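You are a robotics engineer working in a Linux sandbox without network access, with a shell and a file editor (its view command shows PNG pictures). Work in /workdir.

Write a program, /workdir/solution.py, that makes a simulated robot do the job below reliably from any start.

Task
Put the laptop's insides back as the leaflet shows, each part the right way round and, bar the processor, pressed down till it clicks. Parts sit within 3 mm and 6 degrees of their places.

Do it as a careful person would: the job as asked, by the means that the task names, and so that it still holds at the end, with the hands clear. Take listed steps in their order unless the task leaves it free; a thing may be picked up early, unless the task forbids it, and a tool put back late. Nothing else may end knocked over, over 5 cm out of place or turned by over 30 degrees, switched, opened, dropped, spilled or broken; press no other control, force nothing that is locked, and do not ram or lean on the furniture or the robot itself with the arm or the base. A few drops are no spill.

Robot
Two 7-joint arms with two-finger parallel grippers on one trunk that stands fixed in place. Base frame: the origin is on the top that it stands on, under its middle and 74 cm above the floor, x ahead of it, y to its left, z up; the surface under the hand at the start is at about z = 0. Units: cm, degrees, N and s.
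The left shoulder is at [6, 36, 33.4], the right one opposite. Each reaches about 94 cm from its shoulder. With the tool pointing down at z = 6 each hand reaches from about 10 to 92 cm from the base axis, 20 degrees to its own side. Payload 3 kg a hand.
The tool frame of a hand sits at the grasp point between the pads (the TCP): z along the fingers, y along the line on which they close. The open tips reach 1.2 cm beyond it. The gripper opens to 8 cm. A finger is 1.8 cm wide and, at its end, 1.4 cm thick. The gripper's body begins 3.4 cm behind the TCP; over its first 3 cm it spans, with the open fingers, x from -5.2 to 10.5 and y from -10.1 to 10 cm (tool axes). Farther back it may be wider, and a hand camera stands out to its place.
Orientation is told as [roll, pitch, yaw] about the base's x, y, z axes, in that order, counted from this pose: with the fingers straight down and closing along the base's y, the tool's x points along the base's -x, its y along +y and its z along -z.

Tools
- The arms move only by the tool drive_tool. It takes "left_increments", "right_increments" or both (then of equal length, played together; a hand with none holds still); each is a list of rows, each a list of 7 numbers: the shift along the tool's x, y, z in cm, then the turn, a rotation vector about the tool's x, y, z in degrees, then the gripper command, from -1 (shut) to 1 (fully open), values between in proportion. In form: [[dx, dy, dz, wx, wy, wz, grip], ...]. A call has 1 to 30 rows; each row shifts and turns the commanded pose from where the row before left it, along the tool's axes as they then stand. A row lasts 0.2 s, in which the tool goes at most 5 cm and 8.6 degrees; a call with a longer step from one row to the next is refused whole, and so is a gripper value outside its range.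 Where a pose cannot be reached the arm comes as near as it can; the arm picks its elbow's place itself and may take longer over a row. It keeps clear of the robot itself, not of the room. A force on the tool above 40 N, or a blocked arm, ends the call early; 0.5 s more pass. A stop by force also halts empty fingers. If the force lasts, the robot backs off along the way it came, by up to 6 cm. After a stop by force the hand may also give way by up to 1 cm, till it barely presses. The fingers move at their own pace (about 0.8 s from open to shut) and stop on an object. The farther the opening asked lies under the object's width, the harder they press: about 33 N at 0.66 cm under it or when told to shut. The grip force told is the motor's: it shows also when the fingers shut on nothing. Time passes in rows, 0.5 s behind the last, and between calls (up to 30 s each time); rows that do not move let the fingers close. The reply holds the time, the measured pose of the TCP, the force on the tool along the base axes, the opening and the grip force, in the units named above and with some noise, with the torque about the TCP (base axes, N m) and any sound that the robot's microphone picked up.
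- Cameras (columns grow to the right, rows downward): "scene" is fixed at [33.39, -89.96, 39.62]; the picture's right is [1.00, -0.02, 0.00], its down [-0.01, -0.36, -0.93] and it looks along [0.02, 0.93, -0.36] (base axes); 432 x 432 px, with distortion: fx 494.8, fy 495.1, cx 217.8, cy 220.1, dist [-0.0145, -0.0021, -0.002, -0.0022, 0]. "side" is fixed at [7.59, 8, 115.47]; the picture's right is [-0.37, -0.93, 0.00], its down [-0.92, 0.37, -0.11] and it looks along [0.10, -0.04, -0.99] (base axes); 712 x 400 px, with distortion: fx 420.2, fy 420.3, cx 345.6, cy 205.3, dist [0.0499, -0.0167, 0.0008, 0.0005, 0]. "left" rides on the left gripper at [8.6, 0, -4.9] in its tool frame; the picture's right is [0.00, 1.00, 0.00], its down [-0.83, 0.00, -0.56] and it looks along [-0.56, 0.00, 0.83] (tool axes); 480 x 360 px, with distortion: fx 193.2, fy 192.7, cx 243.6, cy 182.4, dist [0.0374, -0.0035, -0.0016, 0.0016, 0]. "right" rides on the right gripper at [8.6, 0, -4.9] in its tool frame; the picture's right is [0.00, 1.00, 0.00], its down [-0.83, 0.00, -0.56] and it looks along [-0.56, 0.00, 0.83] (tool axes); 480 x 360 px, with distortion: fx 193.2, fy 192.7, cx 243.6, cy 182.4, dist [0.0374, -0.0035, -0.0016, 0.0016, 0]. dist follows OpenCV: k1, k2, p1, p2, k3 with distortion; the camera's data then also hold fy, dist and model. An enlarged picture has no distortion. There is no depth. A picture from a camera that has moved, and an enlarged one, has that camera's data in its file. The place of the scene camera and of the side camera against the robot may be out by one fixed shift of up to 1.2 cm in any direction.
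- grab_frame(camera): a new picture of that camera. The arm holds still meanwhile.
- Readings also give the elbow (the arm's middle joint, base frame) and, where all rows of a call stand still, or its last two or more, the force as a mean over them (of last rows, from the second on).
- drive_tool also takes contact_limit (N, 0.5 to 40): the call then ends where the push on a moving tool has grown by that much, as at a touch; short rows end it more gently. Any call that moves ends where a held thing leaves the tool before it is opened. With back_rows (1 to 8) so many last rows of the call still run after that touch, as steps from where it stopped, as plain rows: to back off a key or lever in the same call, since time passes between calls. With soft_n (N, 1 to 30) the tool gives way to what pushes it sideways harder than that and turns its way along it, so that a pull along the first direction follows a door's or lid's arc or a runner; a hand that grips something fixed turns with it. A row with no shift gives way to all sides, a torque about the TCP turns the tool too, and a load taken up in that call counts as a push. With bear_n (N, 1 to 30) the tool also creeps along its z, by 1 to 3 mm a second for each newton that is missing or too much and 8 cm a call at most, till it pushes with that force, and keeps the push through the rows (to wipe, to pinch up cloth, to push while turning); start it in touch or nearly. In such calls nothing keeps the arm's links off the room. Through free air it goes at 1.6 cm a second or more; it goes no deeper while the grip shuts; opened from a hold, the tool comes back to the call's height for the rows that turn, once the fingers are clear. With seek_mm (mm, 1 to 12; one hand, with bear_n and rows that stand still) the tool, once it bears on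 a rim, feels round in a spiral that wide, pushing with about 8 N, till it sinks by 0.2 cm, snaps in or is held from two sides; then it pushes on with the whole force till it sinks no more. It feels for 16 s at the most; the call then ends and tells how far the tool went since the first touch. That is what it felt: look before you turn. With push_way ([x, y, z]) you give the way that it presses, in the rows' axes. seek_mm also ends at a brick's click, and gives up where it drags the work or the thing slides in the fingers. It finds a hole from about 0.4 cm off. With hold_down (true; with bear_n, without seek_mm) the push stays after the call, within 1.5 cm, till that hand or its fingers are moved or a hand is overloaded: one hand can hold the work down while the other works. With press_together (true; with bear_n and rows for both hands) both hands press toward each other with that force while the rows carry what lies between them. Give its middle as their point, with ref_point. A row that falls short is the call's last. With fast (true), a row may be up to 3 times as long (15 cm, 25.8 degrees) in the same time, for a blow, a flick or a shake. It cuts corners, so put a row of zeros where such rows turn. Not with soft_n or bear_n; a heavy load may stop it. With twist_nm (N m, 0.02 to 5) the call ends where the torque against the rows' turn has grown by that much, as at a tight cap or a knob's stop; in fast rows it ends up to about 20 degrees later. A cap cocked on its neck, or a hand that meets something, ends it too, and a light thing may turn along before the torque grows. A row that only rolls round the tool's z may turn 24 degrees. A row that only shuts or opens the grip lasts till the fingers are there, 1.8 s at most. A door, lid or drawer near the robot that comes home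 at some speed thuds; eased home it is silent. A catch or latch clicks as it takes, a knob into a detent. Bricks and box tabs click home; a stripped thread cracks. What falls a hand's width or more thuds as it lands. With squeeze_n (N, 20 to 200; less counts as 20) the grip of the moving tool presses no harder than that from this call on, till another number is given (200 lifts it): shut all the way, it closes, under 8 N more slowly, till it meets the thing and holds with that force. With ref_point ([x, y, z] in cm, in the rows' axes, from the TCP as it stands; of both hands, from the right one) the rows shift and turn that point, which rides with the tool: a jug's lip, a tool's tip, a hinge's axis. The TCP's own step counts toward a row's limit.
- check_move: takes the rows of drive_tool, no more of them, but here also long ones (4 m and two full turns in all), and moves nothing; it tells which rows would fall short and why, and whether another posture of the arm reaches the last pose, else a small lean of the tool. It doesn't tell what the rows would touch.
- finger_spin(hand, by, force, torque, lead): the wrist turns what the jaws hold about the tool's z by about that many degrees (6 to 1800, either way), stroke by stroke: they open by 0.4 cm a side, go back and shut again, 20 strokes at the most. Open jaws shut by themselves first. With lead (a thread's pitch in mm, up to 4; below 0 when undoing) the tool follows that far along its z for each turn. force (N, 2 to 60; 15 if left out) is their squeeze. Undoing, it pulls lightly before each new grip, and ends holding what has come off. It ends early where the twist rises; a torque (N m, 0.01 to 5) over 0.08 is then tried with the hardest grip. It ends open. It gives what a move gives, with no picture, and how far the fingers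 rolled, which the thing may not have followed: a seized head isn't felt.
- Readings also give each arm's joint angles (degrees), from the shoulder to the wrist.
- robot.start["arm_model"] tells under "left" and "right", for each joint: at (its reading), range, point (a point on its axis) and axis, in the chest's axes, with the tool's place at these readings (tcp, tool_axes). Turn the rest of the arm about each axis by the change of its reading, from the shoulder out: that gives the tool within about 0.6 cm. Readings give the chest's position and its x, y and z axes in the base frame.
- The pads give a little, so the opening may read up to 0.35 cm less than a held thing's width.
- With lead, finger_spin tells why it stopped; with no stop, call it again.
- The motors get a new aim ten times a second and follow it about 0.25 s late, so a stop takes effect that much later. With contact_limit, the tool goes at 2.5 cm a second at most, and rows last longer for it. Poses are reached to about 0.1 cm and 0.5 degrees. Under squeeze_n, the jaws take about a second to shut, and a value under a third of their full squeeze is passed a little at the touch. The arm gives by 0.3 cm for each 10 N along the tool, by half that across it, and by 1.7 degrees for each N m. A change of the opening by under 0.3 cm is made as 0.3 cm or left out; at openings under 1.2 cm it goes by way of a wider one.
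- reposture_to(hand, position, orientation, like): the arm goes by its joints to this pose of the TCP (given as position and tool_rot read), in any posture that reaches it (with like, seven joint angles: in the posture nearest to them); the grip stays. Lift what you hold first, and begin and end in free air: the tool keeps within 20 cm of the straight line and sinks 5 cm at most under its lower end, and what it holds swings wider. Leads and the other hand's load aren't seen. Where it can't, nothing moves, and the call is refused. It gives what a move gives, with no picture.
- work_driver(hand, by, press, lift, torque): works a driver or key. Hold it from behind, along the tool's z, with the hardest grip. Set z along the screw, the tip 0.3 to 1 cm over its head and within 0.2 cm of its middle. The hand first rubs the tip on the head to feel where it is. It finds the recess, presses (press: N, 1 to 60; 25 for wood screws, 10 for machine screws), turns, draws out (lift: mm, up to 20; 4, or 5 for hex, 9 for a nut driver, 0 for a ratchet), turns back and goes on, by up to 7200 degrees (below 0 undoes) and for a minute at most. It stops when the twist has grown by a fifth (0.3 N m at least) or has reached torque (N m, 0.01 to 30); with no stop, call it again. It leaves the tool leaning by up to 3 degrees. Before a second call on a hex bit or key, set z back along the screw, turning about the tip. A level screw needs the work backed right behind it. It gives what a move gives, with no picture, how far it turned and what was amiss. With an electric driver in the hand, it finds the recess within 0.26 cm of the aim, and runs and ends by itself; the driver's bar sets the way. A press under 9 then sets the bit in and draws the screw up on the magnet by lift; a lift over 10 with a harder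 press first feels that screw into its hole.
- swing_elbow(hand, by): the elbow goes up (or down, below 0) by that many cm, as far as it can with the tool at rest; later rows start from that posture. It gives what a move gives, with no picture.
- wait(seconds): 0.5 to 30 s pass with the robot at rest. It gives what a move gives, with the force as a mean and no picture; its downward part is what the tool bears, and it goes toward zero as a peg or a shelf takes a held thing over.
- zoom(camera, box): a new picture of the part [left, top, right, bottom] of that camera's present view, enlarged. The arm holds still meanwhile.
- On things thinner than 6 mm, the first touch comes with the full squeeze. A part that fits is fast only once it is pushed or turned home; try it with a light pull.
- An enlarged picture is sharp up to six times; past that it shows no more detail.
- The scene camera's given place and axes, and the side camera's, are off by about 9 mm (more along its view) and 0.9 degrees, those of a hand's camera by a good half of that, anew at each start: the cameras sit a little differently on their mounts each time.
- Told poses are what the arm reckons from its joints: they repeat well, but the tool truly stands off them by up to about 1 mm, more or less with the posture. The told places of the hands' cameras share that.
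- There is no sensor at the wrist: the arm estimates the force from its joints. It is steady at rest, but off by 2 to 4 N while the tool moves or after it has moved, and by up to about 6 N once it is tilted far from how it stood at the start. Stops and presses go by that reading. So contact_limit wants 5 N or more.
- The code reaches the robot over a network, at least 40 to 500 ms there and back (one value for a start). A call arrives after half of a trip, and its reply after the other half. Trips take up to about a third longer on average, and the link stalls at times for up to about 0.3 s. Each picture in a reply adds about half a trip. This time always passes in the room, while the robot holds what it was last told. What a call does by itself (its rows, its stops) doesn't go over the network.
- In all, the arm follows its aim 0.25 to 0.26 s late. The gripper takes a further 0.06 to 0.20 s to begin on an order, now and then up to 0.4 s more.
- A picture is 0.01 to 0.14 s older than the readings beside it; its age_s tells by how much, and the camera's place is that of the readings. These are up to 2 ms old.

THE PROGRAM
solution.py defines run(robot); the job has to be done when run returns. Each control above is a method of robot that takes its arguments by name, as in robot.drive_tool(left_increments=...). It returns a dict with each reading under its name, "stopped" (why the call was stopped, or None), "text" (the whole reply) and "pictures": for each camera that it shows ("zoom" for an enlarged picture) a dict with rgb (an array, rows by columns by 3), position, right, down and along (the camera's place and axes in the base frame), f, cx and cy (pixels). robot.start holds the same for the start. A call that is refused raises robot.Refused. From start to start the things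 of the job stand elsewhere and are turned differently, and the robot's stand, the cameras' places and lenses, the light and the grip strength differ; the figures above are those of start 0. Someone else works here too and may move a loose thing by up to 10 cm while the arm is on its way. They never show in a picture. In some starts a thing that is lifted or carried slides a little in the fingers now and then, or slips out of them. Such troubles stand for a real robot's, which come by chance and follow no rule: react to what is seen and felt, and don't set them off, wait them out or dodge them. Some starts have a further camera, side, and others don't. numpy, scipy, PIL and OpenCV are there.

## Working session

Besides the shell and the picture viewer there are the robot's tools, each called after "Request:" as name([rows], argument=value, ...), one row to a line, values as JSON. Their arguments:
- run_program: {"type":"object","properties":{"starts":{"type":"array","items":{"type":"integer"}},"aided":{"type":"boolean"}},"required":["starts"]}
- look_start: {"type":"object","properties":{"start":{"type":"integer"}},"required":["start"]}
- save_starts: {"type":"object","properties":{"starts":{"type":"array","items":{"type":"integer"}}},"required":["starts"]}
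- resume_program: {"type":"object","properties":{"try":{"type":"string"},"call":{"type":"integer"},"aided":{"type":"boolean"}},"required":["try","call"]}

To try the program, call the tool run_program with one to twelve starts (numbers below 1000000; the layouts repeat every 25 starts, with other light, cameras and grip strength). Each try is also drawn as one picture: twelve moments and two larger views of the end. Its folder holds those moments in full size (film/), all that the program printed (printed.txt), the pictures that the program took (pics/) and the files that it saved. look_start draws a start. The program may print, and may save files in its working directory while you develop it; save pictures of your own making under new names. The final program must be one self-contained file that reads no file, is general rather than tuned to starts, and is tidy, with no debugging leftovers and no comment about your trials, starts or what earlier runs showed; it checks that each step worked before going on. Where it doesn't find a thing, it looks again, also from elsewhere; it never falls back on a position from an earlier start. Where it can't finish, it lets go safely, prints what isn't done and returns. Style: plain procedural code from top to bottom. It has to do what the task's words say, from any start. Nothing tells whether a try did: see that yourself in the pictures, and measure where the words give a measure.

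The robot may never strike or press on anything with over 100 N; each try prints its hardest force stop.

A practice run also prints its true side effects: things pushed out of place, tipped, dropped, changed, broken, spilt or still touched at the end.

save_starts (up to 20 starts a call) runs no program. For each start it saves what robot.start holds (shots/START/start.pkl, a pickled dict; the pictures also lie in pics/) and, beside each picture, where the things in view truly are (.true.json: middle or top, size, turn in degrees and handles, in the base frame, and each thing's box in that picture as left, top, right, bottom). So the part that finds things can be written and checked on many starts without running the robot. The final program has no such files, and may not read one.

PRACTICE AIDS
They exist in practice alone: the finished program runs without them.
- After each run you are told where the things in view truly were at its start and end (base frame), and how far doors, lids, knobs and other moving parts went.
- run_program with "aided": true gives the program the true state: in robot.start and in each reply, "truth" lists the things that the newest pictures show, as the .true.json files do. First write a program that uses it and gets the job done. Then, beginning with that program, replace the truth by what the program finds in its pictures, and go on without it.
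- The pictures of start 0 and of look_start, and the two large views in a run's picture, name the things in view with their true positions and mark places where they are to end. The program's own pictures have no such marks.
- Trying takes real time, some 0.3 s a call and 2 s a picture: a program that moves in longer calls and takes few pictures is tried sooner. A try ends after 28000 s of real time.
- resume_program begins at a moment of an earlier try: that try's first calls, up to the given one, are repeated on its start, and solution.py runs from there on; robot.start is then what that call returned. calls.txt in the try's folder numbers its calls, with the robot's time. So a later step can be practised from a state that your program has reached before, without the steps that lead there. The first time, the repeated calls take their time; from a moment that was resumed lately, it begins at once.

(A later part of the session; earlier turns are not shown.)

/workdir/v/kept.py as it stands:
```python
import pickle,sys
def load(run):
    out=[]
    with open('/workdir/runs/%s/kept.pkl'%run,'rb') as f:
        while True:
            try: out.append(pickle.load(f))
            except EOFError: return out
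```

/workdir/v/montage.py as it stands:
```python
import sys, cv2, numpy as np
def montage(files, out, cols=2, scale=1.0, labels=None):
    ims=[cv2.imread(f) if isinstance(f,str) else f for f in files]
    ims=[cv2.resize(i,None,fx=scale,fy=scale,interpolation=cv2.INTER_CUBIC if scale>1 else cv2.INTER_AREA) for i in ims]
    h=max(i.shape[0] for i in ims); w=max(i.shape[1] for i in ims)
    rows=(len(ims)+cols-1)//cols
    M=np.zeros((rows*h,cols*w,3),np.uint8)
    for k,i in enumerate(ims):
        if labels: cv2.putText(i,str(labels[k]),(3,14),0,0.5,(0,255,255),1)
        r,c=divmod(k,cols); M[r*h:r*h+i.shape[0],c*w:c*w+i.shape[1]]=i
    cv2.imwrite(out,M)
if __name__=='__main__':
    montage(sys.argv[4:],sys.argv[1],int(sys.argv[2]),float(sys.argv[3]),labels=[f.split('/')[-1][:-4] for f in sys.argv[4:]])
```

```bash
cd /workdir; cat src/h_grasp.py src/i_handle.py
```

```text
# ---------------------------------------------------------------- choosing a grip

OFFSETS = (0, 0.5, -0.5, 1.2, -1.2, 2.4, -2.4, 4, -4)
PITCHES = (0, 12, -12, 24, -24, 35, 45)


def both_fingers(*openings):
    return np.concatenate([finger_points(opening) for opening in openings])


def grips_on(part):
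    """All ways to grip the part as it lies. A grip's frame stands on top of the handle, with y across it."""
    body = part.kind.body
    upright = np.abs(part.pose[2, :3]).argmax()
    up = np.eye(3)[upright] * np.sign(part.pose[2, upright])
    for rank, handle in enumerate(part.kind.handles):
        corners = body.solids[handle][0]
        middle, size = (corners.max(0) + corners.min(0)) / 2, np.ptp(corners, axis=0)
        for across in np.r_[np.eye(3), -np.eye(3)]:
            width, length = size @ np.abs(across), size @ np.abs(np.cross(across, up))
            if across @ up != 0 or width > 7.2:
                continue
            frame = shift(*(middle + up * size[upright] / 2))
            frame[:3, :3] = np.c_[np.cross(across, up), across, up]
            if part.name == "coin cell":
                frames, stiff = [(turn(z=yaw) @ frame, 0) for yaw in (0, 30, 60)], 4
            else:
                frames, stiff = [(frame @ shift(x=offset), abs(offset) / length ** 0.5) for offset in OFFSETS if abs(offset) < length / 2 - 0.15], 25
            for frame, cost in frames:
                for pitch in PITCHES:
                    yield Record(frame=frame, width=width, height=size[upright], pitch=pitch, cost=0.5 * rank + cost + abs(pitch) / stiff)


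def tool_on(grip, depth):
    """The tool's pose in the part's frame when the fingers reach that deep below the top of the handle."""
    tips = shift(-np.clip(grip.pitch / 50, -0.6, 0.6), 0, 0.75 * abs(np.sin(np.radians(grip.pitch))) - depth)
    return grip.frame @ tips @ turn(y=grip.pitch) @ DOWN @ shift(z=-TIP)


def depth_on_part(part, grip):
    """How deep the fingers can go before they meet the rest of the part."""
    points = apply(tool_on(grip, -3), both_fingers(grip.width + 0.2, grip.width + 0.9))
    points = points[np.argsort(points @ grip.frame[:3, 2])[:len(points) // 3]]
    return min(cast(part.kind.body, points, -grip.frame[:3, 2])[0].min() - 3.17, grip.height + 0.15, 1.1)


def depth_in_room(grip, pose, depth, heights, maps, spread):
    """How deep, up to depth, the fingers can go when the part is at the pose and they open by the spread."""
    fingers = both_fingers(grip.width + 0.1, grip.width + spread)
    for _ in range(4):
        tool = pose @ tool_on(grip, depth)
        room = min(room_below(heights, tool, fingers), room_below(maps.wide, tool, PALM_POINTS) - 0.3)
        if room > 0.02:
            return depth
        depth += room - 0.04
        if depth < -1:
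            break
    return -1.0


def strain_at(hand, tool):
    stances = [posture(hand, pose) for pose in (tool, raised(tool, 5))]
    crossing = max(0, -SIDE[hand] * tool[1, 3] - 8) / 12
    return max(stance.strain for stance in stances) + crossing if all(stances) else np.inf


def ways_to_pick(part, maps):
    """The grips that have room for the fingers, with their depth and the fingers' spread."""
    found = []
    for grip in grips_on(part):
        limit = depth_on_part(part, grip)
        good = min(grip.height - 0.06, 0.5)
        choices = []
        for heights, spread, cost in ((maps.roomy, 0.9, 0.0), (maps.sharp, 0.7, 0.6), (maps.sharp, 0.4, 1.2)):
            depth = depth_in_room(grip, part.pose, limit, heights, maps, spread)
            way_in = [part.pose @ tool_on(grip, depth - lift) for lift in (0.5, 1, 2, 3)]
            if depth > 0.55 * good and all(room_below(heights, tool, both_fingers(grip.width + spread)) > 0 for tool in way_in):
                choices.append((cost + 5 * max(0, 1 - depth / good), depth, spread))
                if depth >= good:
                    break
        if choices:
            cost, grip.depth, grip.spread = min(choices)
            grip.cost, grip.least = grip.cost + cost, min(good, 0.36)
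            found.append(grip)
    return found


def worn(part, hand, tool):
    """What it costs that this hand has gone for the part in much the same pose before."""
    gaps = [np.array(gap(tool, pose)) for other, pose in part.tried if other == hand]
    return sum(np.all(found < (3, 15)) + 2.5 * np.all(found < (1.5, 7)) for found in gaps)


def handy_grips(hand, part, grips, count):
    """The grips that suit this hand best."""
    found = []
    for grip in grips:
        tool = part.pose @ tool_on(grip, grip.depth)
        cost = grip.cost + strain_at(hand, tool) + worn(part, hand, tool) + 0.5 * (hand != ROBOT.busy)
        found += [Record(**{**vars(grip), "hand": hand, "cost": cost})] if np.isfinite(cost) else []
    return sorted(found, key=lambda grip: grip.cost)[:count]


def way_to_put(grip, goal, maps, to_seat):
    """The plan to bring a part to the goal by this grip, or None. Where the fingers have no room, it is let down a little."""
    strain = strain_at(grip.hand, goal @ tool_on(grip, grip.depth))
    if strain > 3.5:
        return None
    fingers = both_fingers(grip.width + 0.1, grip.width + 0.5)
    room = room_below(maps.sharp, goal @ tool_on(grip, grip.depth), fingers) - 0.04
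    depth = min(grip.depth, max(grip.depth + room, grip.least))
    tool = goal @ tool_on(grip, depth)
    drop = max(0, 0.02 - room_below(maps.sharp, tool, fingers), 0.3 - room_below(maps.wide, tool, PALM_POINTS))
    cramped = room_below(maps.roomy, raised(tool, drop), fingers) < -0.05
    cost = grip.cost + strain + 4 * drop + 0.8 * (drop > 0) + 0.4 * cramped
    return Record(hand=grip.hand, grip=grip, depth=depth, drop=drop, goal=goal, to_seat=to_seat, cost=cost) if drop < 0.5 else None


def cheapest(plans):
    return min(filter(None, plans), key=lambda plan: plan.cost, default=None)


def plan_to_seat(part, grips, maps):
    """The best plan that brings the part straight to its seat, or None."""
    if tilt_of(part.pose) > 45:
        return None
    return cheapest(way_to_put(grip, seat, maps, True) for hand in HANDS
                    for grip in handy_grips(hand, part, grips, 30) for seat in seat_poses(hand, part))


def open_ground(part, rest, hand, maps):
    """Poses on open ground that is well within this hand's reach, the best for each turn."""
    x, y = np.mgrid[14:53:2.0, -40:41:2.0]
    spots = np.c_[x.ravel(), y.ravel() + ROOM.frame[1, 3], np.zeros(x.size)]
    remote = np.abs(np.linalg.norm((spots - shoulder(hand))[:, :2], axis=1) - 45) / 10
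    remote += np.maximum(0, 22 - spots[:, 0]) / 5 + np.maximum(0, spots[:, 0] - 46) / 5 + np.maximum(0, -SIDE[hand] * spots[:, 1]) / 10
    poses = []
    for yaw in range(0, 360, 45):
        pose = turn(z=yaw) @ rest @ shift(*-part.kind.middle)
        points = apply(pose, part.kind.points)
        ground = height_at(maps.wide, spots[:, None] + points).max(1)
        around = np.max([height_at(maps.wide, spots[:, None] + points + (dx, dy, 0)).max(1)
                         for dx in (-1.5, 1.5) for dy in (-1.5, 1.5)], axis=0)
        cost = np.where(ground < 0.25, remote + 1.5 * np.minimum(around - ground, 2), np.inf)
        poses += [shift(*spots[index, :2], ground[index]) @ pose for index in np.argsort(cost)[:2] if np.isfinite(cost[index])]
    return poses


def lean_needed(grip, rest):
    """By how much the part has to lean, about the line of the grip, for the hand to set it down in the rest pose."""
    x, y, z = (rest @ tool_on(grip, grip.depth))[2, :3]
    pitch = np.degrees(np.arctan2(x, -z))
    return np.clip(pitch, -24, 45) - pitch if abs(y) < 0.1 else np.inf


def plan_aside(part, grips, maps):
    """The best plan that sets the part down on open ground, if it can be the right way up, or None."""
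    for rest in [np.eye(4), max(UPRIGHT + ON_SIDE, key=lambda rest: rest[2, :3] @ part.pose[2, :3])]:
        plans = []
        for hand in HANDS:
            spots = open_ground(part, rest, hand, maps)
            for grip in handy_grips(hand, part, [grip for grip in grips if abs(lean_needed(grip, rest)) < 43], 8):
                lean = lean_needed(grip, rest)
                grip.cost += abs(lean) / 15
                for spot in spots:
                    goal = spot @ shift(*part.kind.middle) @ turn(*lean * tool_on(grip, 0)[:3, 1]) @ shift(*-part.kind.middle)
                    goal = raised(goal, apply(spot, part.kind.middle)[2] - apply(goal, part.kind.body.corners)[:, 2].min())
                    plans.append(way_to_put(grip, goal, maps, False))
        if any(plans) or tilt_of(part.pose) < 45:
            break
    return cheapest(plans)


def on_tip_edge(pitch):
    """The tool's pose when the lowest edge of its fingertips is at the origin."""
    return turn(y=pitch) @ DOWN @ shift(0.75 * np.sign(pitch), 0, -TIP)


def room_for_tips(tool, maps):
    return min(room_below(maps.sharp, tool, finger_points(0)), room_below(maps.wide, tool, PALM_POINTS))


def ways_to_touch(part, maps):
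    """Poses in which the shut fingertips rest on top of the part, the handiest first."""
    corners = apply(part.pose, part.kind.body.solids[part.kind.handles[0]][0])
    middle = np.r_[corners.mean(0)[:2], corners[:, 2].max()]
    spots = [middle] + [middle + 0.55 * (corner - middle) * [1, 1, 0] for corner in corners[::len(corners) // 4]]
    choices = []
    for spot in spots:
        for yaw in range(0, 360, 20):
            for pitch in (8, 20, -20, -27, 33, 46):
                tool = shift(*spot) @ turn(z=yaw) @ on_tip_edge(pitch)
                cost = abs(pitch) / 40 + np.linalg.norm(spot - middle) / 3
                if room_for_tips(tool, maps) > 0.1:
                    choices += [Record(hand=hand, tool=tool, cost=cost + strain_at(hand, tool) + worn(part, hand, tool))
                                for hand in HANDS]
    return sorted((choice for choice in choices if choice.cost < 9), key=lambda choice: choice.cost)


def plan_to_slide(part, maps):
    """The best plan that slides the part under the fingertips to where it can be gripped, or None."""
    touches = ways_to_touch(part, maps)[:12]
    least = min(0, room_below(maps.plain, part.pose, part.kind.points)) - 0.08
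    for distance in (5, 9, 3, 14, 22):
        plans = []
        for angle in range(0, 360, 30):
            path = [shift(*apply(turn(z=angle), [length, 0, 0])) for length in range(1, distance + 1)]
            if any(room_below(maps.plain, step @ part.pose, part.kind.points) < least for step in path):
                continue
            touch = next((touch for touch in touches if all(
                room_for_tips(step @ touch.tool, maps) > 0.1 and posture(touch.hand, step @ touch.tool) for step in path[::-2])), None)
            moved = Record(**{**vars(part), "pose": path[-2] @ part.pose})
            then = touch and plan_aside(moved, ways_to_pick(moved, maps), maps)
            if then:
                plans.append(Record(hand=touch.hand, tool=touch.tool, step=path[-1], cost=touch.cost + then.cost))
        if plans:
            return cheapest(plans)
    return None
# ---------------------------------------------------------------- picking, placing and pressing

def close_in(hand, goal, way, distances):
    """Nears the goal from that way in stages, each of which makes up for the lag of the last."""
    for distance in distances:
        stage = shift(*way * distance) @ goal
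        stopped = drive(hand, stage, pace=0.6, contact_limit=9)
        if stopped or not arrived(hand, stage):
            raise Trouble(f"the {hand} hand did not get to {goal[:3, 3].round()}: {stopped or 'it fell short'}")


def lift(hand, height):
    return drive(hand, raised(tool_pose(hand), 1), raised(tool_pose(hand), height), pace=1.2)


def bear_down(hand, force, **options):
    rows = [[0, 0, 0, 0, 0, 0, ROBOT.opening[hand] / 4 - 1]] * 6
    call("drive_tool", **{hand + "_increments": rows}, bear_n=force, push_way=(-tool_pose(hand)[2, :3]).tolist(), **options)


def holds(hand, width):
    opening = ROBOT.now[hand + "_grip_width"]
    return -0.4 < opening - width < 0.5 and opening > ROBOT.opening[hand] + 0.12


def check_hold(hand, part, grip):
    """Measures how the part sits between the fingers, in which it may have slid down or swung."""
    tool, body = tool_pose(hand), part.kind.body
    guess = tool @ part.in_hand
    view = picture_of(hand, apply(guess, part.kind.middle), 1.3 * part.kind.size + 2.5)
    still = doubt_about(guess, tool @ shift(z=1), np.array([0.06, 0.05, 0.06, 0.7, 2, 0.7]))
    slid = doubt_about(guess, tool @ shift(z=1), np.array([0.15, 0.05, 0.15, 0.7, 10, 0.7])) + np.diag([0, 0, 0.2, 0, 0, 0])
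    fits = []
    for doubt, reaches, cost in ((still, (0.3, 0.2, 0.12, 0.08), 0), (slid, (1.0, 0.6, 0.4, 0.25, 0.12, 0.08), 0.1)):
        pose = fit(body, guess, [view], doubt, reaches)
        fits.append(Record(pose=pose, cost=cost - edge_score(body, pose, [view])))
    best = cheapest(fits)
    if not holds(hand, grip.width) or best.cost > -0.18:
        raise Trouble(f"the {part.name} is not in the fingers as it should be")
    part.in_hand = inverse(tool) @ best.pose


def go_above(part, plan):
    use(plan.hand)
    ROBOT.opening[plan.hand] = plan.grip.width + plan.grip.spread
    travel(plan.hand, part.pose @ tool_on(plan.grip, plan.depth - 3.5), onward=[part.pose @ tool_on(plan.grip, plan.depth)])


def pick_up(part, plan):
    """Takes the part, starting from just above it."""
    hand, grip, body = plan.hand, plan.grip, part.kind.body
    view = picture_of(hand, middle_of(part), 1.3 * part.kind.size + 3)
    pose = fit(body, part.pose, [view], [0.1, 0.1, 0.03, 0.3, 0.3, 1], (0.3, 0.15, 0.1))
    if edge_score(body, pose, [view]) < 0.3:
        raise Trouble(f"the {part.name} is no longer where it was")
    part.pose, way = pose, pose[:3, :3] @ grip.frame[:3, 2]
    goal = pose @ tool_on(grip, plan.depth)
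    close_in(hand, goal, way, plan.depth + np.array([1.2, 0.4]))
    shallow = min(plan.depth, grip.height) < 0.4
    drive(hand, shift(*way * (-0.2 if shallow else 0)) @ goal, pace=0.12, contact_limit=5)
    if (tool_pose(hand) - goal)[:3, 3] @ way > max(0.15, plan.depth / 2):
        raise Trouble(f"the fingers met something on their way round the {part.name}")
    set_fingers(hand, grip.width - 0.38 if shallow else 0)
    if not holds(hand, grip.width):
        raise Trouble(f"the {part.name} was not gripped as planned")
    part.in_hand = inverse(tool_pose(hand)) @ pose
    part.in_hand[1, 3] = inverse(tool_on(grip, plan.depth))[1, 3]
    part.pose, part.clicked, ROBOT.held[hand] = None, False, Record(part=part, plan=plan, origin=pose)
    stopped = lift(hand, 3.5)
    if stopped:
        raise Trouble(f"the {part.name} did not come up: {stopped}")
    check_hold(hand, part, grip)


def seat_as_seen(hand, part, seat):
    """The seat's pose, measured afresh past the held part."""
    view = picture_of(hand, seat[:3, 3], part.kind.size + 9)
    view.hiding.append((part.kind.body, tool_pose(hand) @ part.in_hand))
    view.hiding += [(other.kind.body, other.pose) for other in ROOM.parts
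                    if other.seated and other.kind.body is not BASES[part.kind.base]]
    base = base_pose(hand, part)
    doubt = doubt_about(base, seat, np.array([0.1, 0.1, 0.04, 0.1, 0.1, 0.3]))
    return fit(BASES[part.kind.base], base, [view], doubt, (0.3, 0.15, 0.1)) @ inverse(base) @ seat


def release(hand):
    """Opens the fingers a little and lifts them off."""
    part = ROBOT.held[hand].part
    part.pose, ROBOT.held[hand] = tool_pose(hand) @ part.in_hand, None
    part.doubt = doubt_about(part.pose, shift(*middle_of(part)), np.array([0.15, 0.15, 0.25, 5, 5, 3]))
    set_fingers(hand, ROBOT.now[hand + "_grip_width"] + 0.7)
    lift(hand, 4)


def put_down(part, plan):
    hand, pose = plan.hand, plan.goal
    travel(hand, raised(pose @ inverse(part.in_hand), 3.2), onward=[pose @ inverse(part.in_hand)])
    check_hold(hand, part, plan.grip)
    if plan.to_seat:
        pose = seat_as_seen(hand, part, pose)
    goal = pose @ inverse(part.in_hand)
    entry = 0.25 - room_below(height_maps().roomy, pose, part.kind.points)
    close_in(hand, goal, UP, max(entry, plan.drop + 0.25) + np.array([1.0, 0.45, 0]))
    clicks = ROBOT.clicks
    drive(hand, raised(goal, plan.drop - 0.05), pace=0.1, contact_limit=5)
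    if plan.to_seat and plan.drop < 0.15 and part.name != "processor" and difference(tool_pose(hand), goal)[2] > 0.3:
        bear_down(hand, 7, seek_mm=2)
    release(hand)
    part.pose, part.clicked = raised(pose, 0.15 * plan.to_seat), ROBOT.clicks > clicks


def let_go(hand):
    """Puts what the hand still holds back where it came from, or else down where it is."""
    load = ROBOT.held[hand]
    if load and ROBOT.now[hand + "_grip_width"] > 0.5:
        try:
            goal = load.origin @ inverse(load.part.in_hand)
            if gap(tool_pose(hand), goal)[0] > 2:
                travel(hand, raised(goal, 3))
                drive(hand, raised(goal, 1), pace=0.6, contact_limit=7)
        except Trouble:
            pass
        drive(hand, raised(tool_pose(hand), 1 - tool_pose(hand)[2, 3]), pace=0.3, contact_limit=5)
    if load:
        release(hand)
        load.part.pose = raised(load.part.pose, min(0, LEVEL - middle_of(load.part)[2] + 0.5))
    elif tool_pose(hand)[2, 3] < 6:
        if ROBOT.now[hand + "_grip_width"] > ROBOT.opening[hand] + 0.5:
            set_fingers(hand, ROBOT.now[hand + "_grip_width"] + 0.5)
        lift(hand, 4)


def way_to_press(part):
    """The hand and the pose in which its shut fingertips rest on the middle of the part."""
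    maps, body = height_maps(part), part.kind.body
    x, y = body.solids[1][0].mean(0)[:2] if part.name == "main board" else (0, 0)
    spots = [(x + dx, y + dy, 5) for dx in (-0.4, 0.4, 0) for dy in (-0.6, 0.6, 0)]
    top = part.pose @ shift(x, y, 5 - cast(body, np.array(spots), -UP)[0].min())
    choices = []
    for hand in HANDS:
        for yaw in range(0, 360, 90):
            for pitch in (0, 12, -12, 24):
                tool = top @ turn(z=yaw) @ on_tip_edge(pitch)
                cost = strain_at(hand, tool) + abs(pitch) / 20 + 12 * max(0, 0.2 - room_for_tips(tool, maps)) + 0.7 * (hand != ROBOT.busy)
                choices.append(Record(hand=hand, tool=tool, cost=cost + gap(tool, tool_pose(hand))[1] / 300 + worn(part, hand, tool)))
    return cheapest(choices)


def touch(hand, tool, onward=()):
    """Sets the shut fingertips down at the tool pose."""
    use(hand)
    ROBOT.opening[hand] = 0
    travel(hand, raised(tool, 2.5), onward=[tool, *onward])
    close_in(hand, tool, UP, [0.8])
    drive(hand, raised(tool, -0.4), pace=0.15, contact_limit=5)


def press_home(part):
    """Presses the part down till it clicks."""
    plan, clicks = way_to_press(part), ROBOT.clicks
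    part.tried.append((plan.hand, plan.tool))
    touch(plan.hand, plan.tool)
    for force in (12, 20, 30):
        if ROBOT.clicks == clicks:
            bear_down(plan.hand, force, soft_n=3)
    lift(plan.hand, 4)
    part.clicked |= ROBOT.clicks > clicks


def slide(part):
    """Slides the part under the fingertips to where it can be gripped. Tells whether there was a way."""
    plan = plan_to_slide(part, height_maps(part))
    if plan:
        part.tried.append((plan.hand, plan.tool))
        touch(plan.hand, plan.tool, [plan.step @ plan.tool])
        tool = tool_pose(plan.hand)
        drive(plan.hand, plan.step @ tool, pace=0.4, bear_n=6, push_way=(-tool[2, :3]).tolist())
        lift(plan.hand, 4)
        part.pose = plan.step @ part.pose
    return plan is not None
```

```bash
cd /workdir; cat src/j_wedge.py src/x_log.py
```

```text
# ---------------------------------------------------------------- a processor that is caught under the case
# Between the case and its tray, a processor gives way only slowly, under a steady push. Till it reaches the wall, just
# its mirror-like die shows through the floor.

SUNKEN, DIE_TOP, CARD_TOP = 0.84, 1.23, 1.14
DIE, CARD = np.array([0.625, 0.79]), np.array([1.75, 1.75])
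CASE_EDGE, TRAY_EDGE = np.array([16.0, 11.0]), np.array([17.2, 11.95])
CORNERS = np.array([(1, 1, 0), (1, -1, 0), (-1, -1, 0), (-1, 1, 0)])
SLIP = 0.2  # the share of a stroke by which the fingertips creep over the processor


def inset(frame, half, points):
    """How far inside a rectangle the points lie."""
    return np.min(half - np.abs(apply(inverse(frame), points)[..., :2]), axis=-1)


def under_case(pose, half=CARD):
    """How far each corner of the processor, or of its die, lies inside the outline of the case."""
    return inset(ROOM.frame, CASE_EDGE, apply(pose, CORNERS * [*half, 0]))


def overlap_with_case(pose):
    return max(under_case(pose).max(), inset(pose, CARD, apply(ROOM.frame, CORNERS * [*CASE_EDGE, 0])).max())


def grid_round(middle, reach, cell):
    x, y = np.meshgrid(*[cell * np.arange(-round(half / cell), round(half / cell) + 1) for half in reach], indexing="ij")
    return np.stack([x, y, 0 * x], -1) + middle


def traces(views, points, cell):
    """Where the die glints in the floor, and where the card shows beside the case: 1 for, -1 against, 0 hidden."""
    heights = cv2.dilate(ROOM.fixed, np.ones((3, 3)))
    ground = height_at(heights, points)
    floor, glints, beside, greens = [], [], [], []
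    for view in views:
        coarse = points[::4, ::4]
        seen = unhidden(Record(**{**vars(view), "hiding": view.hiding[:1]}), coarse.reshape(-1, 3)).reshape(coarse.shape[:2])
        seen = cv2.erode(np.uint8(seen), np.ones((5, 5))).repeat(4, 0).repeat(4, 1)[:len(points), :points.shape[1]] > 0
        rays = camera_of(view)[:3, 3] - points
        for rise in (0.1, 0.25, 0.45, 0.7):
            seen &= height_at(heights, points + rise * rays / rays[..., 2:]) < DIE_TOP + rise
        colours = colours_at(view, project(view, points), 0.7)
        level, weight = np.log(colours + 25), np.float32(seen & (np.abs(ground - 1.2) < 0.02))[..., None]
        blurred = cv2.blur(np.dstack([level * weight, weight]), (int(5 / cell),) * 2)
        floor.append(weight)
        glints.append(level - blurred[..., :3] / (blurred[..., 3:] + 1e-6))
        red, green, blue = np.moveaxis(level, -1, 0)
        beside.append(seen & (ground < 1.1) & (red - blue < 0.6))
        greens.append(beside[-1] * np.clip((green - np.maximum(red, blue)) / 0.12 - 0.3, 0, 1))
    count = np.sum(floor, axis=0)
    mean, square = (np.sum(np.multiply(floor, np.power(glints, power)), axis=0) / (count + 1e-6) for power in (1, 2))
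    glint = np.mean(square - np.where(mean > 0, 0.7, 0.97) * mean ** 2, axis=-1)
    die = (count[..., 0] > 1) * (glint - 0.045 ** 2) / (glint + 0.045 ** 2)
    return np.float32(die), np.float32((2 * np.sum(greens, axis=0) - np.sum(beside, axis=0)) / np.maximum(np.sum(beside, axis=0), 1))


def sunken_pose(views, middle, reach, cell):
    """The pose of a processor under the case that suits the views best, or None."""
    points = grid_round([*middle[:2], 1.2], reach, cell)
    die, card = traces(views, points, cell)
    patch, found = grid_round(0, (3, 3), cell), []
    for yaw in np.arange(0, 180, 60 * cell):
        score = 0
        for trace, half, hole in ((die, DIE, 0), (card, CARD, inset(turn(z=yaw), DIE, patch) > 0)):
            depth = inset(turn(z=yaw), half, patch)
            score += cv2.filter2D(trace, -1, np.clip(0.5 + depth / cell, 0, 1) - hole, borderType=cv2.BORDER_CONSTANT)
            score -= cv2.filter2D(np.maximum(trace, 0), -1, 0.6 * (np.abs(depth + 0.25) < 0.2), borderType=cv2.BORDER_CONSTANT)
        place = points.reshape(-1, 3)[score.argmax()]
        found.append(Record(cost=-score.max() * cell ** 2, pose=shift(*place[:2], SUNKEN) @ turn(z=yaw)))
    best = cheapest(found)
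    return best.pose if best.cost < -0.35 else None


def ways_out(pose, maps):
    """Straight strokes for the processor, first those that bring it fastest out from under the case."""
    cell, reach = 0.2, np.array([16, 21])
    points = grid_round(ROOM.frame[:3, 3], reach, cell)
    depth, tall = inset(ROOM.frame, CASE_EDGE, points), height_at(maps.plain, points) > 1.25
    room = np.minimum(distance_transform_edt(~(tall & (depth > 0.35)), cell), distance_transform_edt(~(tall & (depth < -0.2)), cell) - 1.2)
    toll = 1 + 3 * np.clip(1.7 - room, 0, 1) + 40 * np.clip(0.7 - room, 0, 0.7)
    left = np.where(depth < -3, 0.0, 1e4)
    for _ in range(120):
        for step in [(i, j) for i in range(-2, 3) for j in range(-2, 3) if np.gcd(i, j) == 1]:
            left = np.minimum(left, np.roll(left, step, (0, 1)) + cell * np.hypot(*step) * toll)
    strokes = []
    for angle in range(0, 360, 15):
        for length in (0.35, 0.5, 0.8, 1.3, 2, 3, 4.5):
            step = apply(turn(z=angle), [length, 0, 0])
            line = (np.linspace(pose[:3, 3], pose[:3, 3] + step, 20) - points[0, 0])[:, :2].T / cell
            tolls, lefts = (map_coordinates(values, line, order=1, mode="nearest") for values in (toll, left))
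            strokes.append(((lefts[0] - lefts[-1]) / (tolls.mean() * (length + 0.2)), step))
    return [step for gain, step in sorted(strokes, key=lambda stroke: -stroke[0]) if gain > 0.3]


def plan_stroke(part):
    """Where to set the edge of the shut fingertips on the caught processor, and how far to push it; or None."""
    maps, pose, settings = height_maps(part), part.pose, []
    for yaw in heading_of(ROOM.frame @ DOWN)[0] + np.arange(0, 360, 45):
        for pitch in (8, -8, 22, 38):
            lean = turn(z=yaw) @ on_tip_edge(pitch)
            tips = apply(lean, finger_points(0))
            for hand in HANDS:
                tool = shift(*pose[:2, 3], DIE_TOP) @ lean
                cost = strain_at(hand, tool) + abs(pitch) / 25 + 2 * (hand != ROBOT.busy) + gap(tool, tool_pose(hand))[1] / 200
                settings.append(Record(hand=hand, lean=lean, tips=tips[tips[:, 2] < 0.9][::2], cost=cost + worn(part, hand, tool) / 2,
                                       edge=np.linspace(-1.3, 1.3, 14)[:, None] * lean[:3, 1]))
    settings = sorted((setting for setting in settings if setting.cost < 6), key=lambda setting: setting.cost)
    for step in ways_out(pose, maps):
        for half, top in ((CARD, CARD_TOP), (DIE, DIE_TOP)):
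            if half is DIE and under_case(shift(*step) @ pose, DIE).min() < -0.1:
                continue
            plan = cheapest(stroke_on(pose, half, top, step, setting, maps) for setting in settings)
            if plan:
                return plan
    return None


def stroke_on(pose, half, top, step, setting, maps):
    """The best plan for this step with the fingertips set so on this face of the processor, or None."""
    spots = grid_round([*pose[:2, 3], top], (2.4, 2.4), 0.1).reshape(-1, 3)
    spots = spots[(inset(pose, half, spots) > -0.6) & (height_at(maps.sharp, spots) < top) & (inset(ROOM.frame, TRAY_EDGE, spots + step) > 0)]
    edges = spots[:, None] + setting.edge
    depth = np.minimum(inset(pose, half, edges), inset(pose, half, edges + SLIP * step))
    bearing_on = depth > 0.08
    middles = (bearing_on[..., None] * edges).sum(1) / np.maximum(bearing_on.sum(1), 1)[:, None]
    cost = np.abs(np.cross(unit(step), middles - pose[:3, 3])[:, 2]) + 0.5 * np.linalg.norm(middles - spots, axis=1)
    cost += 3 * np.maximum(0, 0.35 - depth.max(1)) + 3 / np.maximum(bearing_on.sum(1), 0.01)
    spots = spots[np.argsort(cost)[:np.sum(bearing_on.sum(1) >= 3)]]
    cost = np.sort(cost)[:len(spots)]
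    for share in (1, 0, *np.arange(0.35, np.linalg.norm(step), 0.35) / np.linalg.norm(step)):
        tips = spots[:, None] + share * step + setting.tips
        free = np.all(tips[..., 2] > height_at(maps.sharp, tips), axis=1)
        spots, cost = spots[free], cost[free]
    if not len(spots):
        return None
    tool = shift(*spots[0]) @ setting.lean
    if min(room_below(maps.wide, moved, PALM_POINTS) for moved in (tool, shift(*step) @ tool)) < 0.3:
        return None
    return Record(hand=setting.hand, tool=tool, step=step, cost=setting.cost + cost[0])


def press_with(hand, push):
    """Moves the aim of the tool, which is held fast, so that it pushes more nearly with that force."""
    step = (push + np.array(ROBOT.now[hand + "_force"])) / 26
    step *= min(1, 0.4 / (np.linalg.norm(step) + 1e-6))
    row = [*map(float, step @ tool_pose(hand)[:3, :3] / 3), 0, 0, 0, -1]
    return call("drive_tool", **{hand + "_increments": [row] * 3})["stopped"]


def stroke(plan):
    """Bears on the processor and pushes it along, till the stroke is done or it stalls. Tells how far it came."""
    hand, way, length = plan.hand, unit(plan.step), np.linalg.norm(plan.step)
    touch(hand, plan.tool, [shift(*plan.step) @ plan.tool])
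    start, gone = tool_pose(hand)[:3, 3], [0.0]
    stopped = any(press_with(hand, -26 * UP) for _ in range(3))
    while not stopped and gone[-1] < length - 0.04 and (len(gone) < 8 or gone[-1] - gone[-5] > 0.07):
        aim = unit((start + (gone[-1] + 1) * way - tool_pose(hand)[:3, 3]) * [1, 1, 0])
        stopped = press_with(hand, 22 * aim - 26 * UP)
        if len(gone) > 2 and not stopped:
            call("wait", seconds=float(np.clip(80 * (length - gone[-1]), 1, 8)))
        gone.append((tool_pose(hand)[:3, 3] - start) @ way)
    for force in (26, 20, 12, 4, 0):
        if np.linalg.norm(ROBOT.now[hand + "_force"]) > max(force, 5):
            press_with(hand, -force * UP)
    lift(hand, 4)
    return gone[-1] * way * (1 - SLIP)


def watch_sunken(part):
    """Looks closely, from above and aslant, for the processor under the case. Tells whether it is near where it should be."""
    place = part.pose[:3, 3] + 0.8 * UP
    views = views_of(place, 15, 11, leaning=28) + views_of(place, 16, 12, (-0.4, 0.4), leaning=4)
    pose = sunken_pose(views, place, (4.5, 4.5), 0.05) if views else None
    part.pose = part.pose if pose is None else pose
    part.doubt = doubt_about(part.pose, part.pose, np.array([0.3, 0.3, 0.3, 8, 8, 5]))
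    return pose is not None


def is_caught(part):
    return overlap_with_case(part.pose) > 0 and middle_of(part)[2] < 1.3 and tilt_of(part.pose) < 10


def is_found_caught(part, views):
    """Searches for the processor in the open and, in these and further views, under the case. Tells whether it is there."""
    for round_number in range(1, 5):
        if part.pose is not None and examine(part) and not is_caught(part):
            return False
        views = views or [view for x, y in ((-10, -5), (-10, 5), (0, 5), (0, -5), (10, -5), (10, 5)) for leaning in (28, 4)
                          for view in views_of(apply(ROOM.frame, [x, y, 2]), 20, 22, (-0.4, 0.4), leaning=leaning)]
        part.pose, views = sunken_pose(views, ROOM.frame[:3, 3], (14.5, 19.5), 0.1), []
        if part.pose is not None and watch_sunken(part):
            return is_caught(part)
        survey(round_number)
    raise Trouble("the processor was not found")


def free_processor(part, views):
    """Works the processor out from under the case, if it is caught there."""
    caught = is_found_caught(part, views)
    for _ in range(45):
        if not caught:
            return
        plan, near = plan_stroke(part), neighbours(part)
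        if not plan and not near:
            break
        try:
            if plan:
                part.pose = shift(*stroke(plan)) @ part.pose
            else:
                set_aside(near)
        except Trouble:
            part.tried += [(plan.hand, plan.tool)] if plan else []
            let_go(ROBOT.busy)
        caught = is_caught(part) if watch_sunken(part) else is_found_caught(part, [])
    raise Trouble("the processor does not come out from under the case")
import pickle, time as _time, traceback, builtins
_log=open('log.txt','w')
def log(*a): _log.write(' '.join(map(str,a))+'\n'); _log.flush()
def print(*a): log(*a); builtins.print(*a)
np.set_printoptions(precision=2,suppress=True,linewidth=170)
def pack(v): return dict(rgb=np.uint8(v.rgb),told=v.told,hand=v.hand,f=v.f,centre=v.centre,tool=v.hiding[0][1],w=v.w,mount=MOUNT[v.hand].copy(),wb=WHITE_BALANCE[v.hand].copy())
NCALL=[0]; KEPT=[]; LAST=[]; TRUTH={}
def at(): return '[%d %.0fs]'%(NCALL[0],ROBOT.now['time_s'])
def pp(p): return None if p is None else '%s yaw %.0f tilt %.0f'%(p[:3,3],heading_of(p@DOWN)[0],tilt_of(p))
def wrap(name):
    def deco(g):
        f=globals()[name]
        globals()[name]=lambda *a,**k: g(f,*a,**k)
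    return deco
@wrap('call')
def _(f,control,**a):
    r=f(control,**a); NCALL[0]+=1
    for l in r['text'].splitlines():
        if l.startswith('heard'): log('     HEARD',at(),control,l)
    if control=='check_move' and 'every row is in reach' not in r['text']: log('     check',r['text'].split('(')[-1][:110])
    if r.get('stopped') and 'force on the tool changed' not in r['stopped']: log('     STOPPED',at(),control,r['stopped'][:150])
    return r
@wrap('picture_of')
def _(f,h,*a):
    v=f(h,*a); v.w=ROBOT.now[h+'_grip_width']; LAST.append(v); del LAST[:-30]; return v
def keep(tag,name,pose,views):
    KEPT.append((tag,name,NCALL[0],pose,[pack(v) for v in views]))
    with open('kept.pkl','ab') as fh: pickle.dump(KEPT.pop(),fh)
_init=Trouble.__init__
def _ti(self,*a): _init(self,*a); log('   TROUBLE',at(),str(a[0])[:200])
Trouble.__init__=_ti
@wrap('stretch')
def _(f,h,m): log('     stretch',at(),h,ROBOT.now[h+'_joint angles']); f(h,m)
@wrap('calibrate')
def _(f,h,r): v=f(h,r); log('calib',at(),h,pp(ROOM.case[h]),WHITE_BALANCE[h]); keep('case',h,ROOM.case[h],v); return v
@wrap('recognise')
def _(f,parts,views,together=False):
    t=_time.process_time(); f(parts,views,together)
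    if not together: keep('survey','',None,views)
    log('   recognise',at(),len(views),'views cpu %.0f'%(_time.process_time()-t),*['\n      %s %s'%(p.name,pp(None if p.pose is None else p.pose@shift(*p.kind.middle))) for p in parts] if not together else [pp(parts[0].pose)])
@wrap('examine')
def _(f,p):
    q=p.pose; r=f(p); keep('examine',p.name,p.pose if r else q,LAST[-2:])
    log('  examine',at(),p.name,ROBOT.busy,r,r and pp(p.pose@shift(*p.kind.middle)),r and 'ev %.2f'%evidence(p.kind.body,p.pose,LAST[-2:]), difference(p.pose,nearest_seat(ROBOT.busy,p)) if r and gap(p.pose,nearest_seat(ROBOT.busy,p))[0]<2 else ''); return r
@wrap('install')
def _(f,p): log(p.name.upper(),at()); f(p)
@wrap('go_above')
def _(f,p,pl):
    g=pl.grip; log('  plan',at(),p.name,pl.hand,'SEAT' if pl.to_seat else 'ASIDE '+pp(pl.goal),'w %.2f'%g.width,g.frame[:3,3],'pitch',g.pitch,'depth %.2f drop %.2f spread %.1f cost %.1f'%(pl.depth,pl.drop,g.spread,pl.cost)); f(p,pl)
@wrap('check_hold')
def _(f,h,p,g):
    a=p.in_hand
    try: f(h,p,g)
    finally:
        keep('hold',p.name,tool_pose(h)@p.in_hand,LAST[-1:])
        log('   hold',at(),'w %.2f'%ROBOT.now[h+'_grip_width'],p.in_hand[:3,3]-a[:3,3],rotation_of(p.in_hand@inverse(a)),'%.2f'%edge_score(p.kind.body,tool_pose(h)@p.in_hand,LAST[-1:]))
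SEAT=[None]
@wrap('seat_as_seen')
def _(f,h,p,s): r=f(h,p,s); SEAT[0]=r; log('   seat',difference(r,s)); return r
@wrap('release')
def _(f,h):
    L=ROBOT.held[h]; g=SEAT[0] if L.plan.to_seat and SEAT[0] is not None else L.plan.goal
    log('   release',at(),difference(tool_pose(h)@L.part.in_hand,g),ROBOT.now[h+'_force']); f(h)
@wrap('bear_down')
def _(f,h,n,**k): a=tool_pose(h); f(h,n,**k); log('   bear',at(),n,k,difference(tool_pose(h),a)[:3],ROBOT.now[h+'_force'])
@wrap('inspect')
def _(f):
    f(); keep('inspect','',None,LAST[-4:])
    for p in ROOM.parts: log('inspect',p.name,p.seated,difference(p.pose,nearest_seat(ROBOT.busy,p)))
@wrap('run')
def _(f,robot):
    try: f(robot)
    except Exception: log(traceback.format_exc()); builtins.print('CRASH')
    log('end',at(),'cpu %.0f'%_time.process_time())
@wrap('touch')
def _(f,h,t,*a): log('   touch',at(),h,pp(t@DOWN)); f(h,t,*a); log('   touched',at(),difference(tool_pose(h),t)[:3],ROBOT.now[h+'_force'])
@wrap('plan_to_slide')
def _(f,p,m): r=f(p,m); log('  slideplan',at(),p.name,r and (r.hand,r.step[:3,3])); return r
def cc(p): return None if p is None else '%s yaw %.0f'%(apply(inverse(ROOM.frame),p[:3,3])[:2],heading_of(p@DOWN)[0]%180)
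@wrap('sunken_pose')
def _(f,v,m,r,c):
    p=f(v,m,r,c); log('  sunken',at(),len(v),cc(p))
    if c<0.1: keep('sunken','processor',p,v)
    return p
@wrap('stroke')
def _(f,pl):
    y,l=heading_of(pl.tool); log('  stroke',at(),pl.hand,'step',(pl.step@ROOM.frame[:3,:3])[:2],'tip',apply(inverse(ROOM.frame),pl.tool[:3,3]+TIP*pl.tool[:3,2]),'yaw %.0f pitch %.0f cost %.1f'%(y,l[1],pl.cost))
    PUSH.clear(); r=f(pl); log('     '+' '.join(PUSH[::max(1,len(PUSH)//8)])); log('   stroked',at(),(r@ROOM.frame[:3,:3])[:2]); return r
PUSH=[]
@wrap('press_with')
def _(f,h,p):
    r=f(h,p); PUSH.append('%s%s'%(apply(inverse(ROOM.frame),tool_pose(h)[:3,3]),(ROBOT.now[h+'_force']@ROOM.frame[:3,:3]).round().astype(int))); return r
@wrap('find_leaflet')
def _(f):
    p=f(); keep('leaflet','',p,LAST[-2:]); log('leaflet',at(),cc(p),p is not None and edge_score(shape(LEAFLET),p,LAST[-2:],0.15)); return p
```

```bash
cd /workdir; cat /tmp/m1.py; cat v/dev.py; cat v/ex.py; ls runs | tail -20
```

```text
exec(open('/workdir/v/dev.py').read())
import resource
def mem(): return resource.getrusage(resource.RUSAGE_SELF).ru_maxrss//1024
print('import',mem())
K=kept(sys.argv[1]) if False else None
fh=open('/workdir/runs/%s/kept.pkl'%sys.argv[1],'rb'); cases={}
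while True:
    tag,name,n,pose,views=pickle.load(fh)
    if tag=='case': ROOM.case[name]=pose
    if tag=='leaflet': leaf=pose
    if tag=='survey': break
furnish(ROOM.case['left'],leaf); ROOM.parts=[new_part(k,s) for k in KINDS for s in k.seats]
vs=[use_view(d) for d in views]
for v in vs: v.hiding+=ROOM.tall
print('loaded',mem(),len(vs)); t=time.time(); recognise(ROOM.parts,vs); print('recognised',mem(),time.time()-t)

for p in ROOM.parts: print(p.name,None if p.pose is None else middle_of(p).round(1),end='; ')
import sys,pickle,time,glob,json
sys.path.insert(0,'/workdir/v')
import numpy as np, cv2
np.set_printoptions(precision=2,suppress=True,linewidth=170)
for f in sorted(glob.glob('/workdir/src/[a-w]_*.py')): exec(compile(open(f).read(),f,'exec'))
from montage import montage
import ortho as O
def overlay(body,pose,view,s=1.5,crop=None,flip=True):
    im=cv2.resize(np.uint8(view.rgb[:,:,::-1]),None,fx=s,fy=s,interpolation=cv2.INTER_CUBIC)
    eye=apply(inverse(pose),camera_of(view)[:3,3]); px=np.linalg.norm(eye)/view.f
    e=outline(body,eye,5*px/s,1.2*px); P=apply(pose,e.points); ok=unhidden(view,P)
    for u,v in (project(view,P[ok])+.5)*s-.5: cv2.circle(im,(int(round(u)),int(round(v))),1,(0,0,255),-1)
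    return np.ascontiguousarray(im[::-1,::-1]) if flip else im
def orth(view,pose,x0,x1,y0,y1,z,s,grid=0.5):
    return O.ortho(dict(rgb=np.uint8(view.rgb),f=view.f,cx=view.centre[0],cy=view.centre[1]),pose,x0,x1,y0,y1,z,s,T=camera_of(view),grid=grid)[0]
def face_offsets(body,pose,views,reach=0.25,thr=0.015):
    sets=pose if views is None else [(pose,views)]
    ms=[(all_matches(body,p,v,reach),p) for p,v in sets]
    for m,p in ms: m.pull=m.by_pose[:,:3]@p[:3,:3]
    m=Record(**{k:np.concatenate([vars(m)[k] for m,_ in ms]) for k in vars(ms[0][0])})
    a,b=body.sides[m.edge].T; t=unit(body.ends[m.edge,1]-body.ends[m.edge,0])
    A=np.linalg.inv(np.stack([body.planes[a,:3],body.planes[b,:3],t],1))
    pull=m.pull
    n=len(body.planes); J=np.zeros((len(a),n)); i=np.arange(len(a))
    J[i,a]+=dot(pull,A[:,:,0]); J[i,b]+=dot(pull,A[:,:,1])
    step=np.zeros(n)
    for w in (5,4,3,2,2,1.5,1.5,1.2):
        miss=(m.offset-(J@step)[:,None])/(w*m.stride[:,None]); c=m.strength*np.exp(-.5*miss**2); k=c.argmax(1)
        W=m.weight*c[i,k]/0.03**2; H=(J.T*W)@J+np.eye(n)/0.15**2
        step=np.linalg.solve(H,J.T@(W*m.offset[i,k]))
    sd=np.sqrt(np.diag(np.linalg.inv(H)))
    for s,(c,col) in enumerate(body.solids):
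        if col is None: continue
        idx=np.where(body.owner==s)[0]; out=[]
        if len(idx)>8:
            ax=np.argmax(np.abs(body.planes[idx,:3]).max(0)*0+[(np.abs(body.planes[idx,k])<1e-4).sum() for k in range(3)])
            side=[j for j in idx if abs(body.planes[j,ax])<1e-4]; o=[k for k in range(3) if k!=ax]
            if side:
                B=np.c_[body.planes[side][:,o],np.ones(len(side))]/sd[side,None]
                r=np.linalg.lstsq(B,step[side]/sd[side],rcond=None)[0]
                out.append('c{}={} dr={:.2f}'.format(''.join('xyz'[k] for k in o),c.mean(0)[o]+r[:2],r[2]))
            idx=[j for j in idx if j not in side]
        for j in idx:
            k=np.abs(body.planes[j,:3]).argmax(); sg=body.planes[j,k]
            if abs(sg)>0.99 and sd[j]<0.04: out.append('xyz'[k]+('1' if sg>0 else '0')+'=%.2f'%((-body.planes[j,3]+step[j])*sg)+('(%+.2f)'%(step[j]*sg) if abs(step[j])>thr else ''))
        print(' ',s,c.mean(0).round(1),' '.join(sorted(out)))

def unpack(d):
    return Record(rgb=d["rgb"],told=d['told'],hand=d['hand'],f=d['f'],centre=d['centre'],blurred={},flattened={},hiding=[(hand_shape(d['w']),d['tool'])],tool=d['tool'])
def lib(name): exec(open('/workdir/v/'+name).read().split('\nif __na'+'me__')[0],globals())
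from kept import load as kept
def use_view(d):
    MOUNT[d['hand']]=d['mount']; WHITE_BALANCE[d['hand']]=d['wb']; return unpack(d)
def kind(name): return next(k for k in KINDS if k.name==name)
def tile(ims,cols,out):
    h=max(i.shape[0] for i in ims); w=max(i.shape[1] for i in ims); R=-(-len(ims)//cols); M=np.zeros((R*h,cols*w,3),np.uint8)
    for k,i in enumerate(ims): M[k//cols*h:k//cols*h+i.shape[0],k%cols*w:k%cols*w+i.shape[1]]=i
    cv2.imwrite(out,M)
# python3 v/ex.py RUN tag name from_call [count]  -> /tmp/a.png
exec(open('/workdir/v/dev.py').read())
def stream(run):
    fh=open('/workdir/runs/%s/kept.pkl'%run,'rb')
    while True:
        try: yield pickle.load(fh)
        except Exception: return
def setup(run):
    leaf=None
    for tag,name,n,pose,views in stream(run):
        if tag=='case': ROOM.case[name]=pose
        if tag=='leaflet': leaf=pose; break
    furnish(nudged(ROOM.case["left"], difference(ROOM.case["right"], ROOM.case["left"]) / 2),leaf); ROOM.parts=[new_part(k,s) for k in KINDS for s in k.seats]; ROBOT.busy='right'
if __name__=='__main__':
    run,tag0,name0,n0=sys.argv[1:5]; cnt=int(sys.argv[5]) if len(sys.argv)>5 else 3; ims=[]; k=0
    for tag,name,n,pose,views in stream(run):
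        if tag==tag0 and name0 in name and n>=int(n0) and k<cnt:
            k+=1
            for d in views:
                v=use_view(d); body=shape(LEAFLET) if tag=='leaflet' else kind(name).body
                im=overlay(body,pose,v,1.0) if pose is not None else np.ascontiguousarray(v.rgb[::-1,::-1,::-1])
                cv2.putText(im,'%d'%n,(5,20),0,0.7,(0,0,255),2); ims.append(im)
    tile(ims,3 if len(ims)!=4 else 2,'/tmp/a.png')
028_start10
028_start6
028_start7
029_start0
029_start10
029_start6
030_start0
030_start10
031_start10
031_start12
031_start13
031_start16
031_start17
031_start18
031_start2
031_start22
031_start23
031_start24
031_start4
031_start6
```

```bash
cd /workdir; head -60 runs/031_start22/log.txt; cat runs/031_start23/log.txt | head -20
```

```text
calib [29 32s] right [ 36.41 -16.06   0.  ] yaw -90 tilt 0 [1.02 1.04 1.06]
calib [55 68s] left [ 36.42 -15.94  -0.  ] yaw -90 tilt 0 [0.87 0.87 0.87]
leaflet [63 86s] [-2.48 18.43] yaw 88 0.8636096603213869
   recognise [119 315s] 18 views cpu 28 
      main board [51.62 20.09  1.55] yaw -129 tilt 3 
      processor [ 19.5  -11.63   0.14] yaw 2 tilt 2 
      cooling fan [ 9.75 -8.95  0.59] yaw 63 tilt 1 
      heat sink [12.92 19.18  1.15] yaw 138 tilt 1 
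      coin cell [ 27.55 -56.49   0.32] yaw 10 tilt 2 
      radio card [ 31.46 -45.03   1.01] yaw -92 tilt 2 
      memory stick [ 24.52 -50.18   0.98] yaw -90 tilt 1 
      memory stick [ 24.57 -40.05   0.96] yaw -90 tilt 1 
      lid hinge [ 55.72 -41.16   0.59] yaw 115 tilt 4 
      lid hinge [ 30.55 -12.4    1.88] yaw -0 tilt 6 
      port board [ 31.8  -51.42   1.21] yaw -85 tilt 1 
      power jack [51.81 -7.35  0.59] yaw 159 tilt 1 
      flat battery [ 52.86 -54.32   0.57] yaw -150 tilt 1 
      hard drive [29.4  19.03  1.1 ] yaw 29 tilt 3 
      speaker [ 40.52 -44.27   0.79] yaw 90 tilt 1 
      speaker [ 39.4  -37.45   0.85] yaw 88 tilt 3
  examine [125 355s] processor left True [ 19.55 -11.6    0.19] yaw 2 tilt 0 ev 0.75 
MAIN BOARD [125 355s]
   recognise [131 364s] 2 views cpu 1 [51.55 20.16  0.67] yaw -129 tilt 4
  examine [131 364s] main board left True [51.61 20.15  1.54] yaw -129 tilt 4 ev 0.50 
  plan [131 364s] main board left SEAT w 2.97 [-0.44  1.23  1.31] pitch 0 depth 1.01 drop 0.00 spread 0.9 cost 0.8
   hold [140 384s] w 2.95 [ 0.02 -0.03  0.01] [-0.35 -0.12 -0.02] 0.38
   hold [143 390s] w 2.95 [-0.03  0.04 -0.04] [-0.09 -0.   -0.04] 0.44
   seat [ 0.    0.02 -0.01  0.01 -0.02 -0.03]
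   release [148 400s] [-0.03 -0.08  0.16 -0.1   0.07 -0.12] [0.4, -0.7, 1.6]
  examine [156 411s] main board left True [ 41.15 -17.45   2.48] yaw -90 tilt 0 ev 0.58 [-0.01 -0.01  0.11  0.18 -0.21 -0.11]
   touch [156 411s] left [ 42.39 -17.     4.05] yaw -90 tilt 0
   touched [160 420s] [ 0.07 -0.09  0.18] [1.1, -0.1, 3.6]
   bear [161 422s] 12 {'soft_n': 3} [ 0.01  0.   -0.02] [-0.4, 0.8, 11.0]
     HEARD [162 424s] drive_tool heard: snap
   bear [162 424s] 20 {'soft_n': 3} [-0.04  0.02 -0.11] [-0.5, 1.2, 20.5]
PROCESSOR [163 426s]
  examine [169 434s] processor left True [ 19.55 -11.6    0.19] yaw 2 tilt 0 ev 0.77 
  plan [169 434s] processor left SEAT w 3.50 [0.  0.  0.3] pitch 0 depth 0.16 drop 0.16 spread 0.9 cost 2.2
   hold [178 450s] w 3.42 [-0.01  0.07  0.01] [ 0.14 -0.13  0.  ] 0.71
   hold [181 457s] w 3.42 [ 0.02 -0.08  0.02] [-0.09  0.51  0.15] 0.61
   seat [-0.04 -0.06  0.01 -0.   -0.    0.06]
   release [186 465s] [ 0.01 -0.02  0.15  0.19  0.04 -0.24] [1.1, 0.5, 2.6]
  examine [194 476s] processor left True [ 42.82 -12.69   2.24] yaw -90 tilt 2 ev 0.67 [ 0.   -0.09  0.01  1.33  1.21 -0.22]
COOLING FAN [194 476s]
  examine [202 494s] cooling fan right True [ 9.72 -8.9   0.56] yaw 63 tilt 0 ev 0.56 
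  plan [202 494s] cooling fan left SEAT w 5.60 [ 0.  -1.2  1.1] pitch -12 depth 0.71 drop 0.00 spread 0.9 cost 1.7
   hold [214 525s] w 5.50 [ 0.   -0.03 -0.  ] [ 0.07 -0.26  0.3 ] 0.52
     HEARD [216 531s] drive_tool heard: thud
     STOPPED [216 531s] drive_tool stopped in row 16 (left hand): the held thing left the tool; the commanded pose is now the measured one
   TROUBLE [216 531s] the left hand did not get to [37. -4.  6.]: stopped in row 16 (left hand): the held thing left the tool; the commanded pose is now the measured one
   release [216 531s] [ -21.04    4.52   13.17   -0.24    0.2  -117.37] [0.2, -1.2, 0.1]
   recognise [224 544s] 2 views cpu 0 [20.38 -8.22  0.01] yaw 140 tilt 1
  examine [224 544s] cooling fan left True [20.38 -8.23  0.56] yaw 140 tilt 0 ev 0.61 
  plan [224 544s] cooling fan left SEAT w 5.60 [0.  0.  1.1] pitch 0 depth 1.06 drop 0.00 spread 0.9 cost 0.1
   hold [233 564s] w 5.50 [0.06 0.01 0.02] [ 0.13 -0.18  0.2 ] 0.60
   hold [236 570s] w 5.50 [ 0.08 -0.02  0.02] [-0.06 -0.09  0.19] 0.54
   seat [-0.06  0.   -0.02  0.    0.   -0.08]
   release [241 579s] [ 0.04 -0.03  0.21 -0.2   0.2  -0.07] [0.7, 0.0, 0.2]
  examine [249 589s] cooling fan left True [38.45 -3.73  2.08] yaw -90 tilt 1 ev 0.64 [-0.01  0.03  0.22  0.45 -0.01  0.15]
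   touch [249 589s] left [38.46 -3.76  3.66] yaw -90 tilt 0
calib [29 22s] right [ 36.39 -16.03   0.  ] yaw -90 tilt 0 [0.83 0.85 0.89]
     check row 11: the arm would meet the other arm; short by 0.5 cm and 5.0 degrees; no clear posture reaches the last p
   TROUBLE [48 44s] the left hand cannot reach [ 32. -20.  14.]
Stopped: the left hand cannot reach [ 32. -20.  14.]
Not done: main board, processor, cooling fan, heat sink, coin cell, radio card, memory stick, memory stick, lid hinge, lid hinge, port board, power jack, flat battery, hard drive, speaker, speaker
end [50 49s] cpu 7
```

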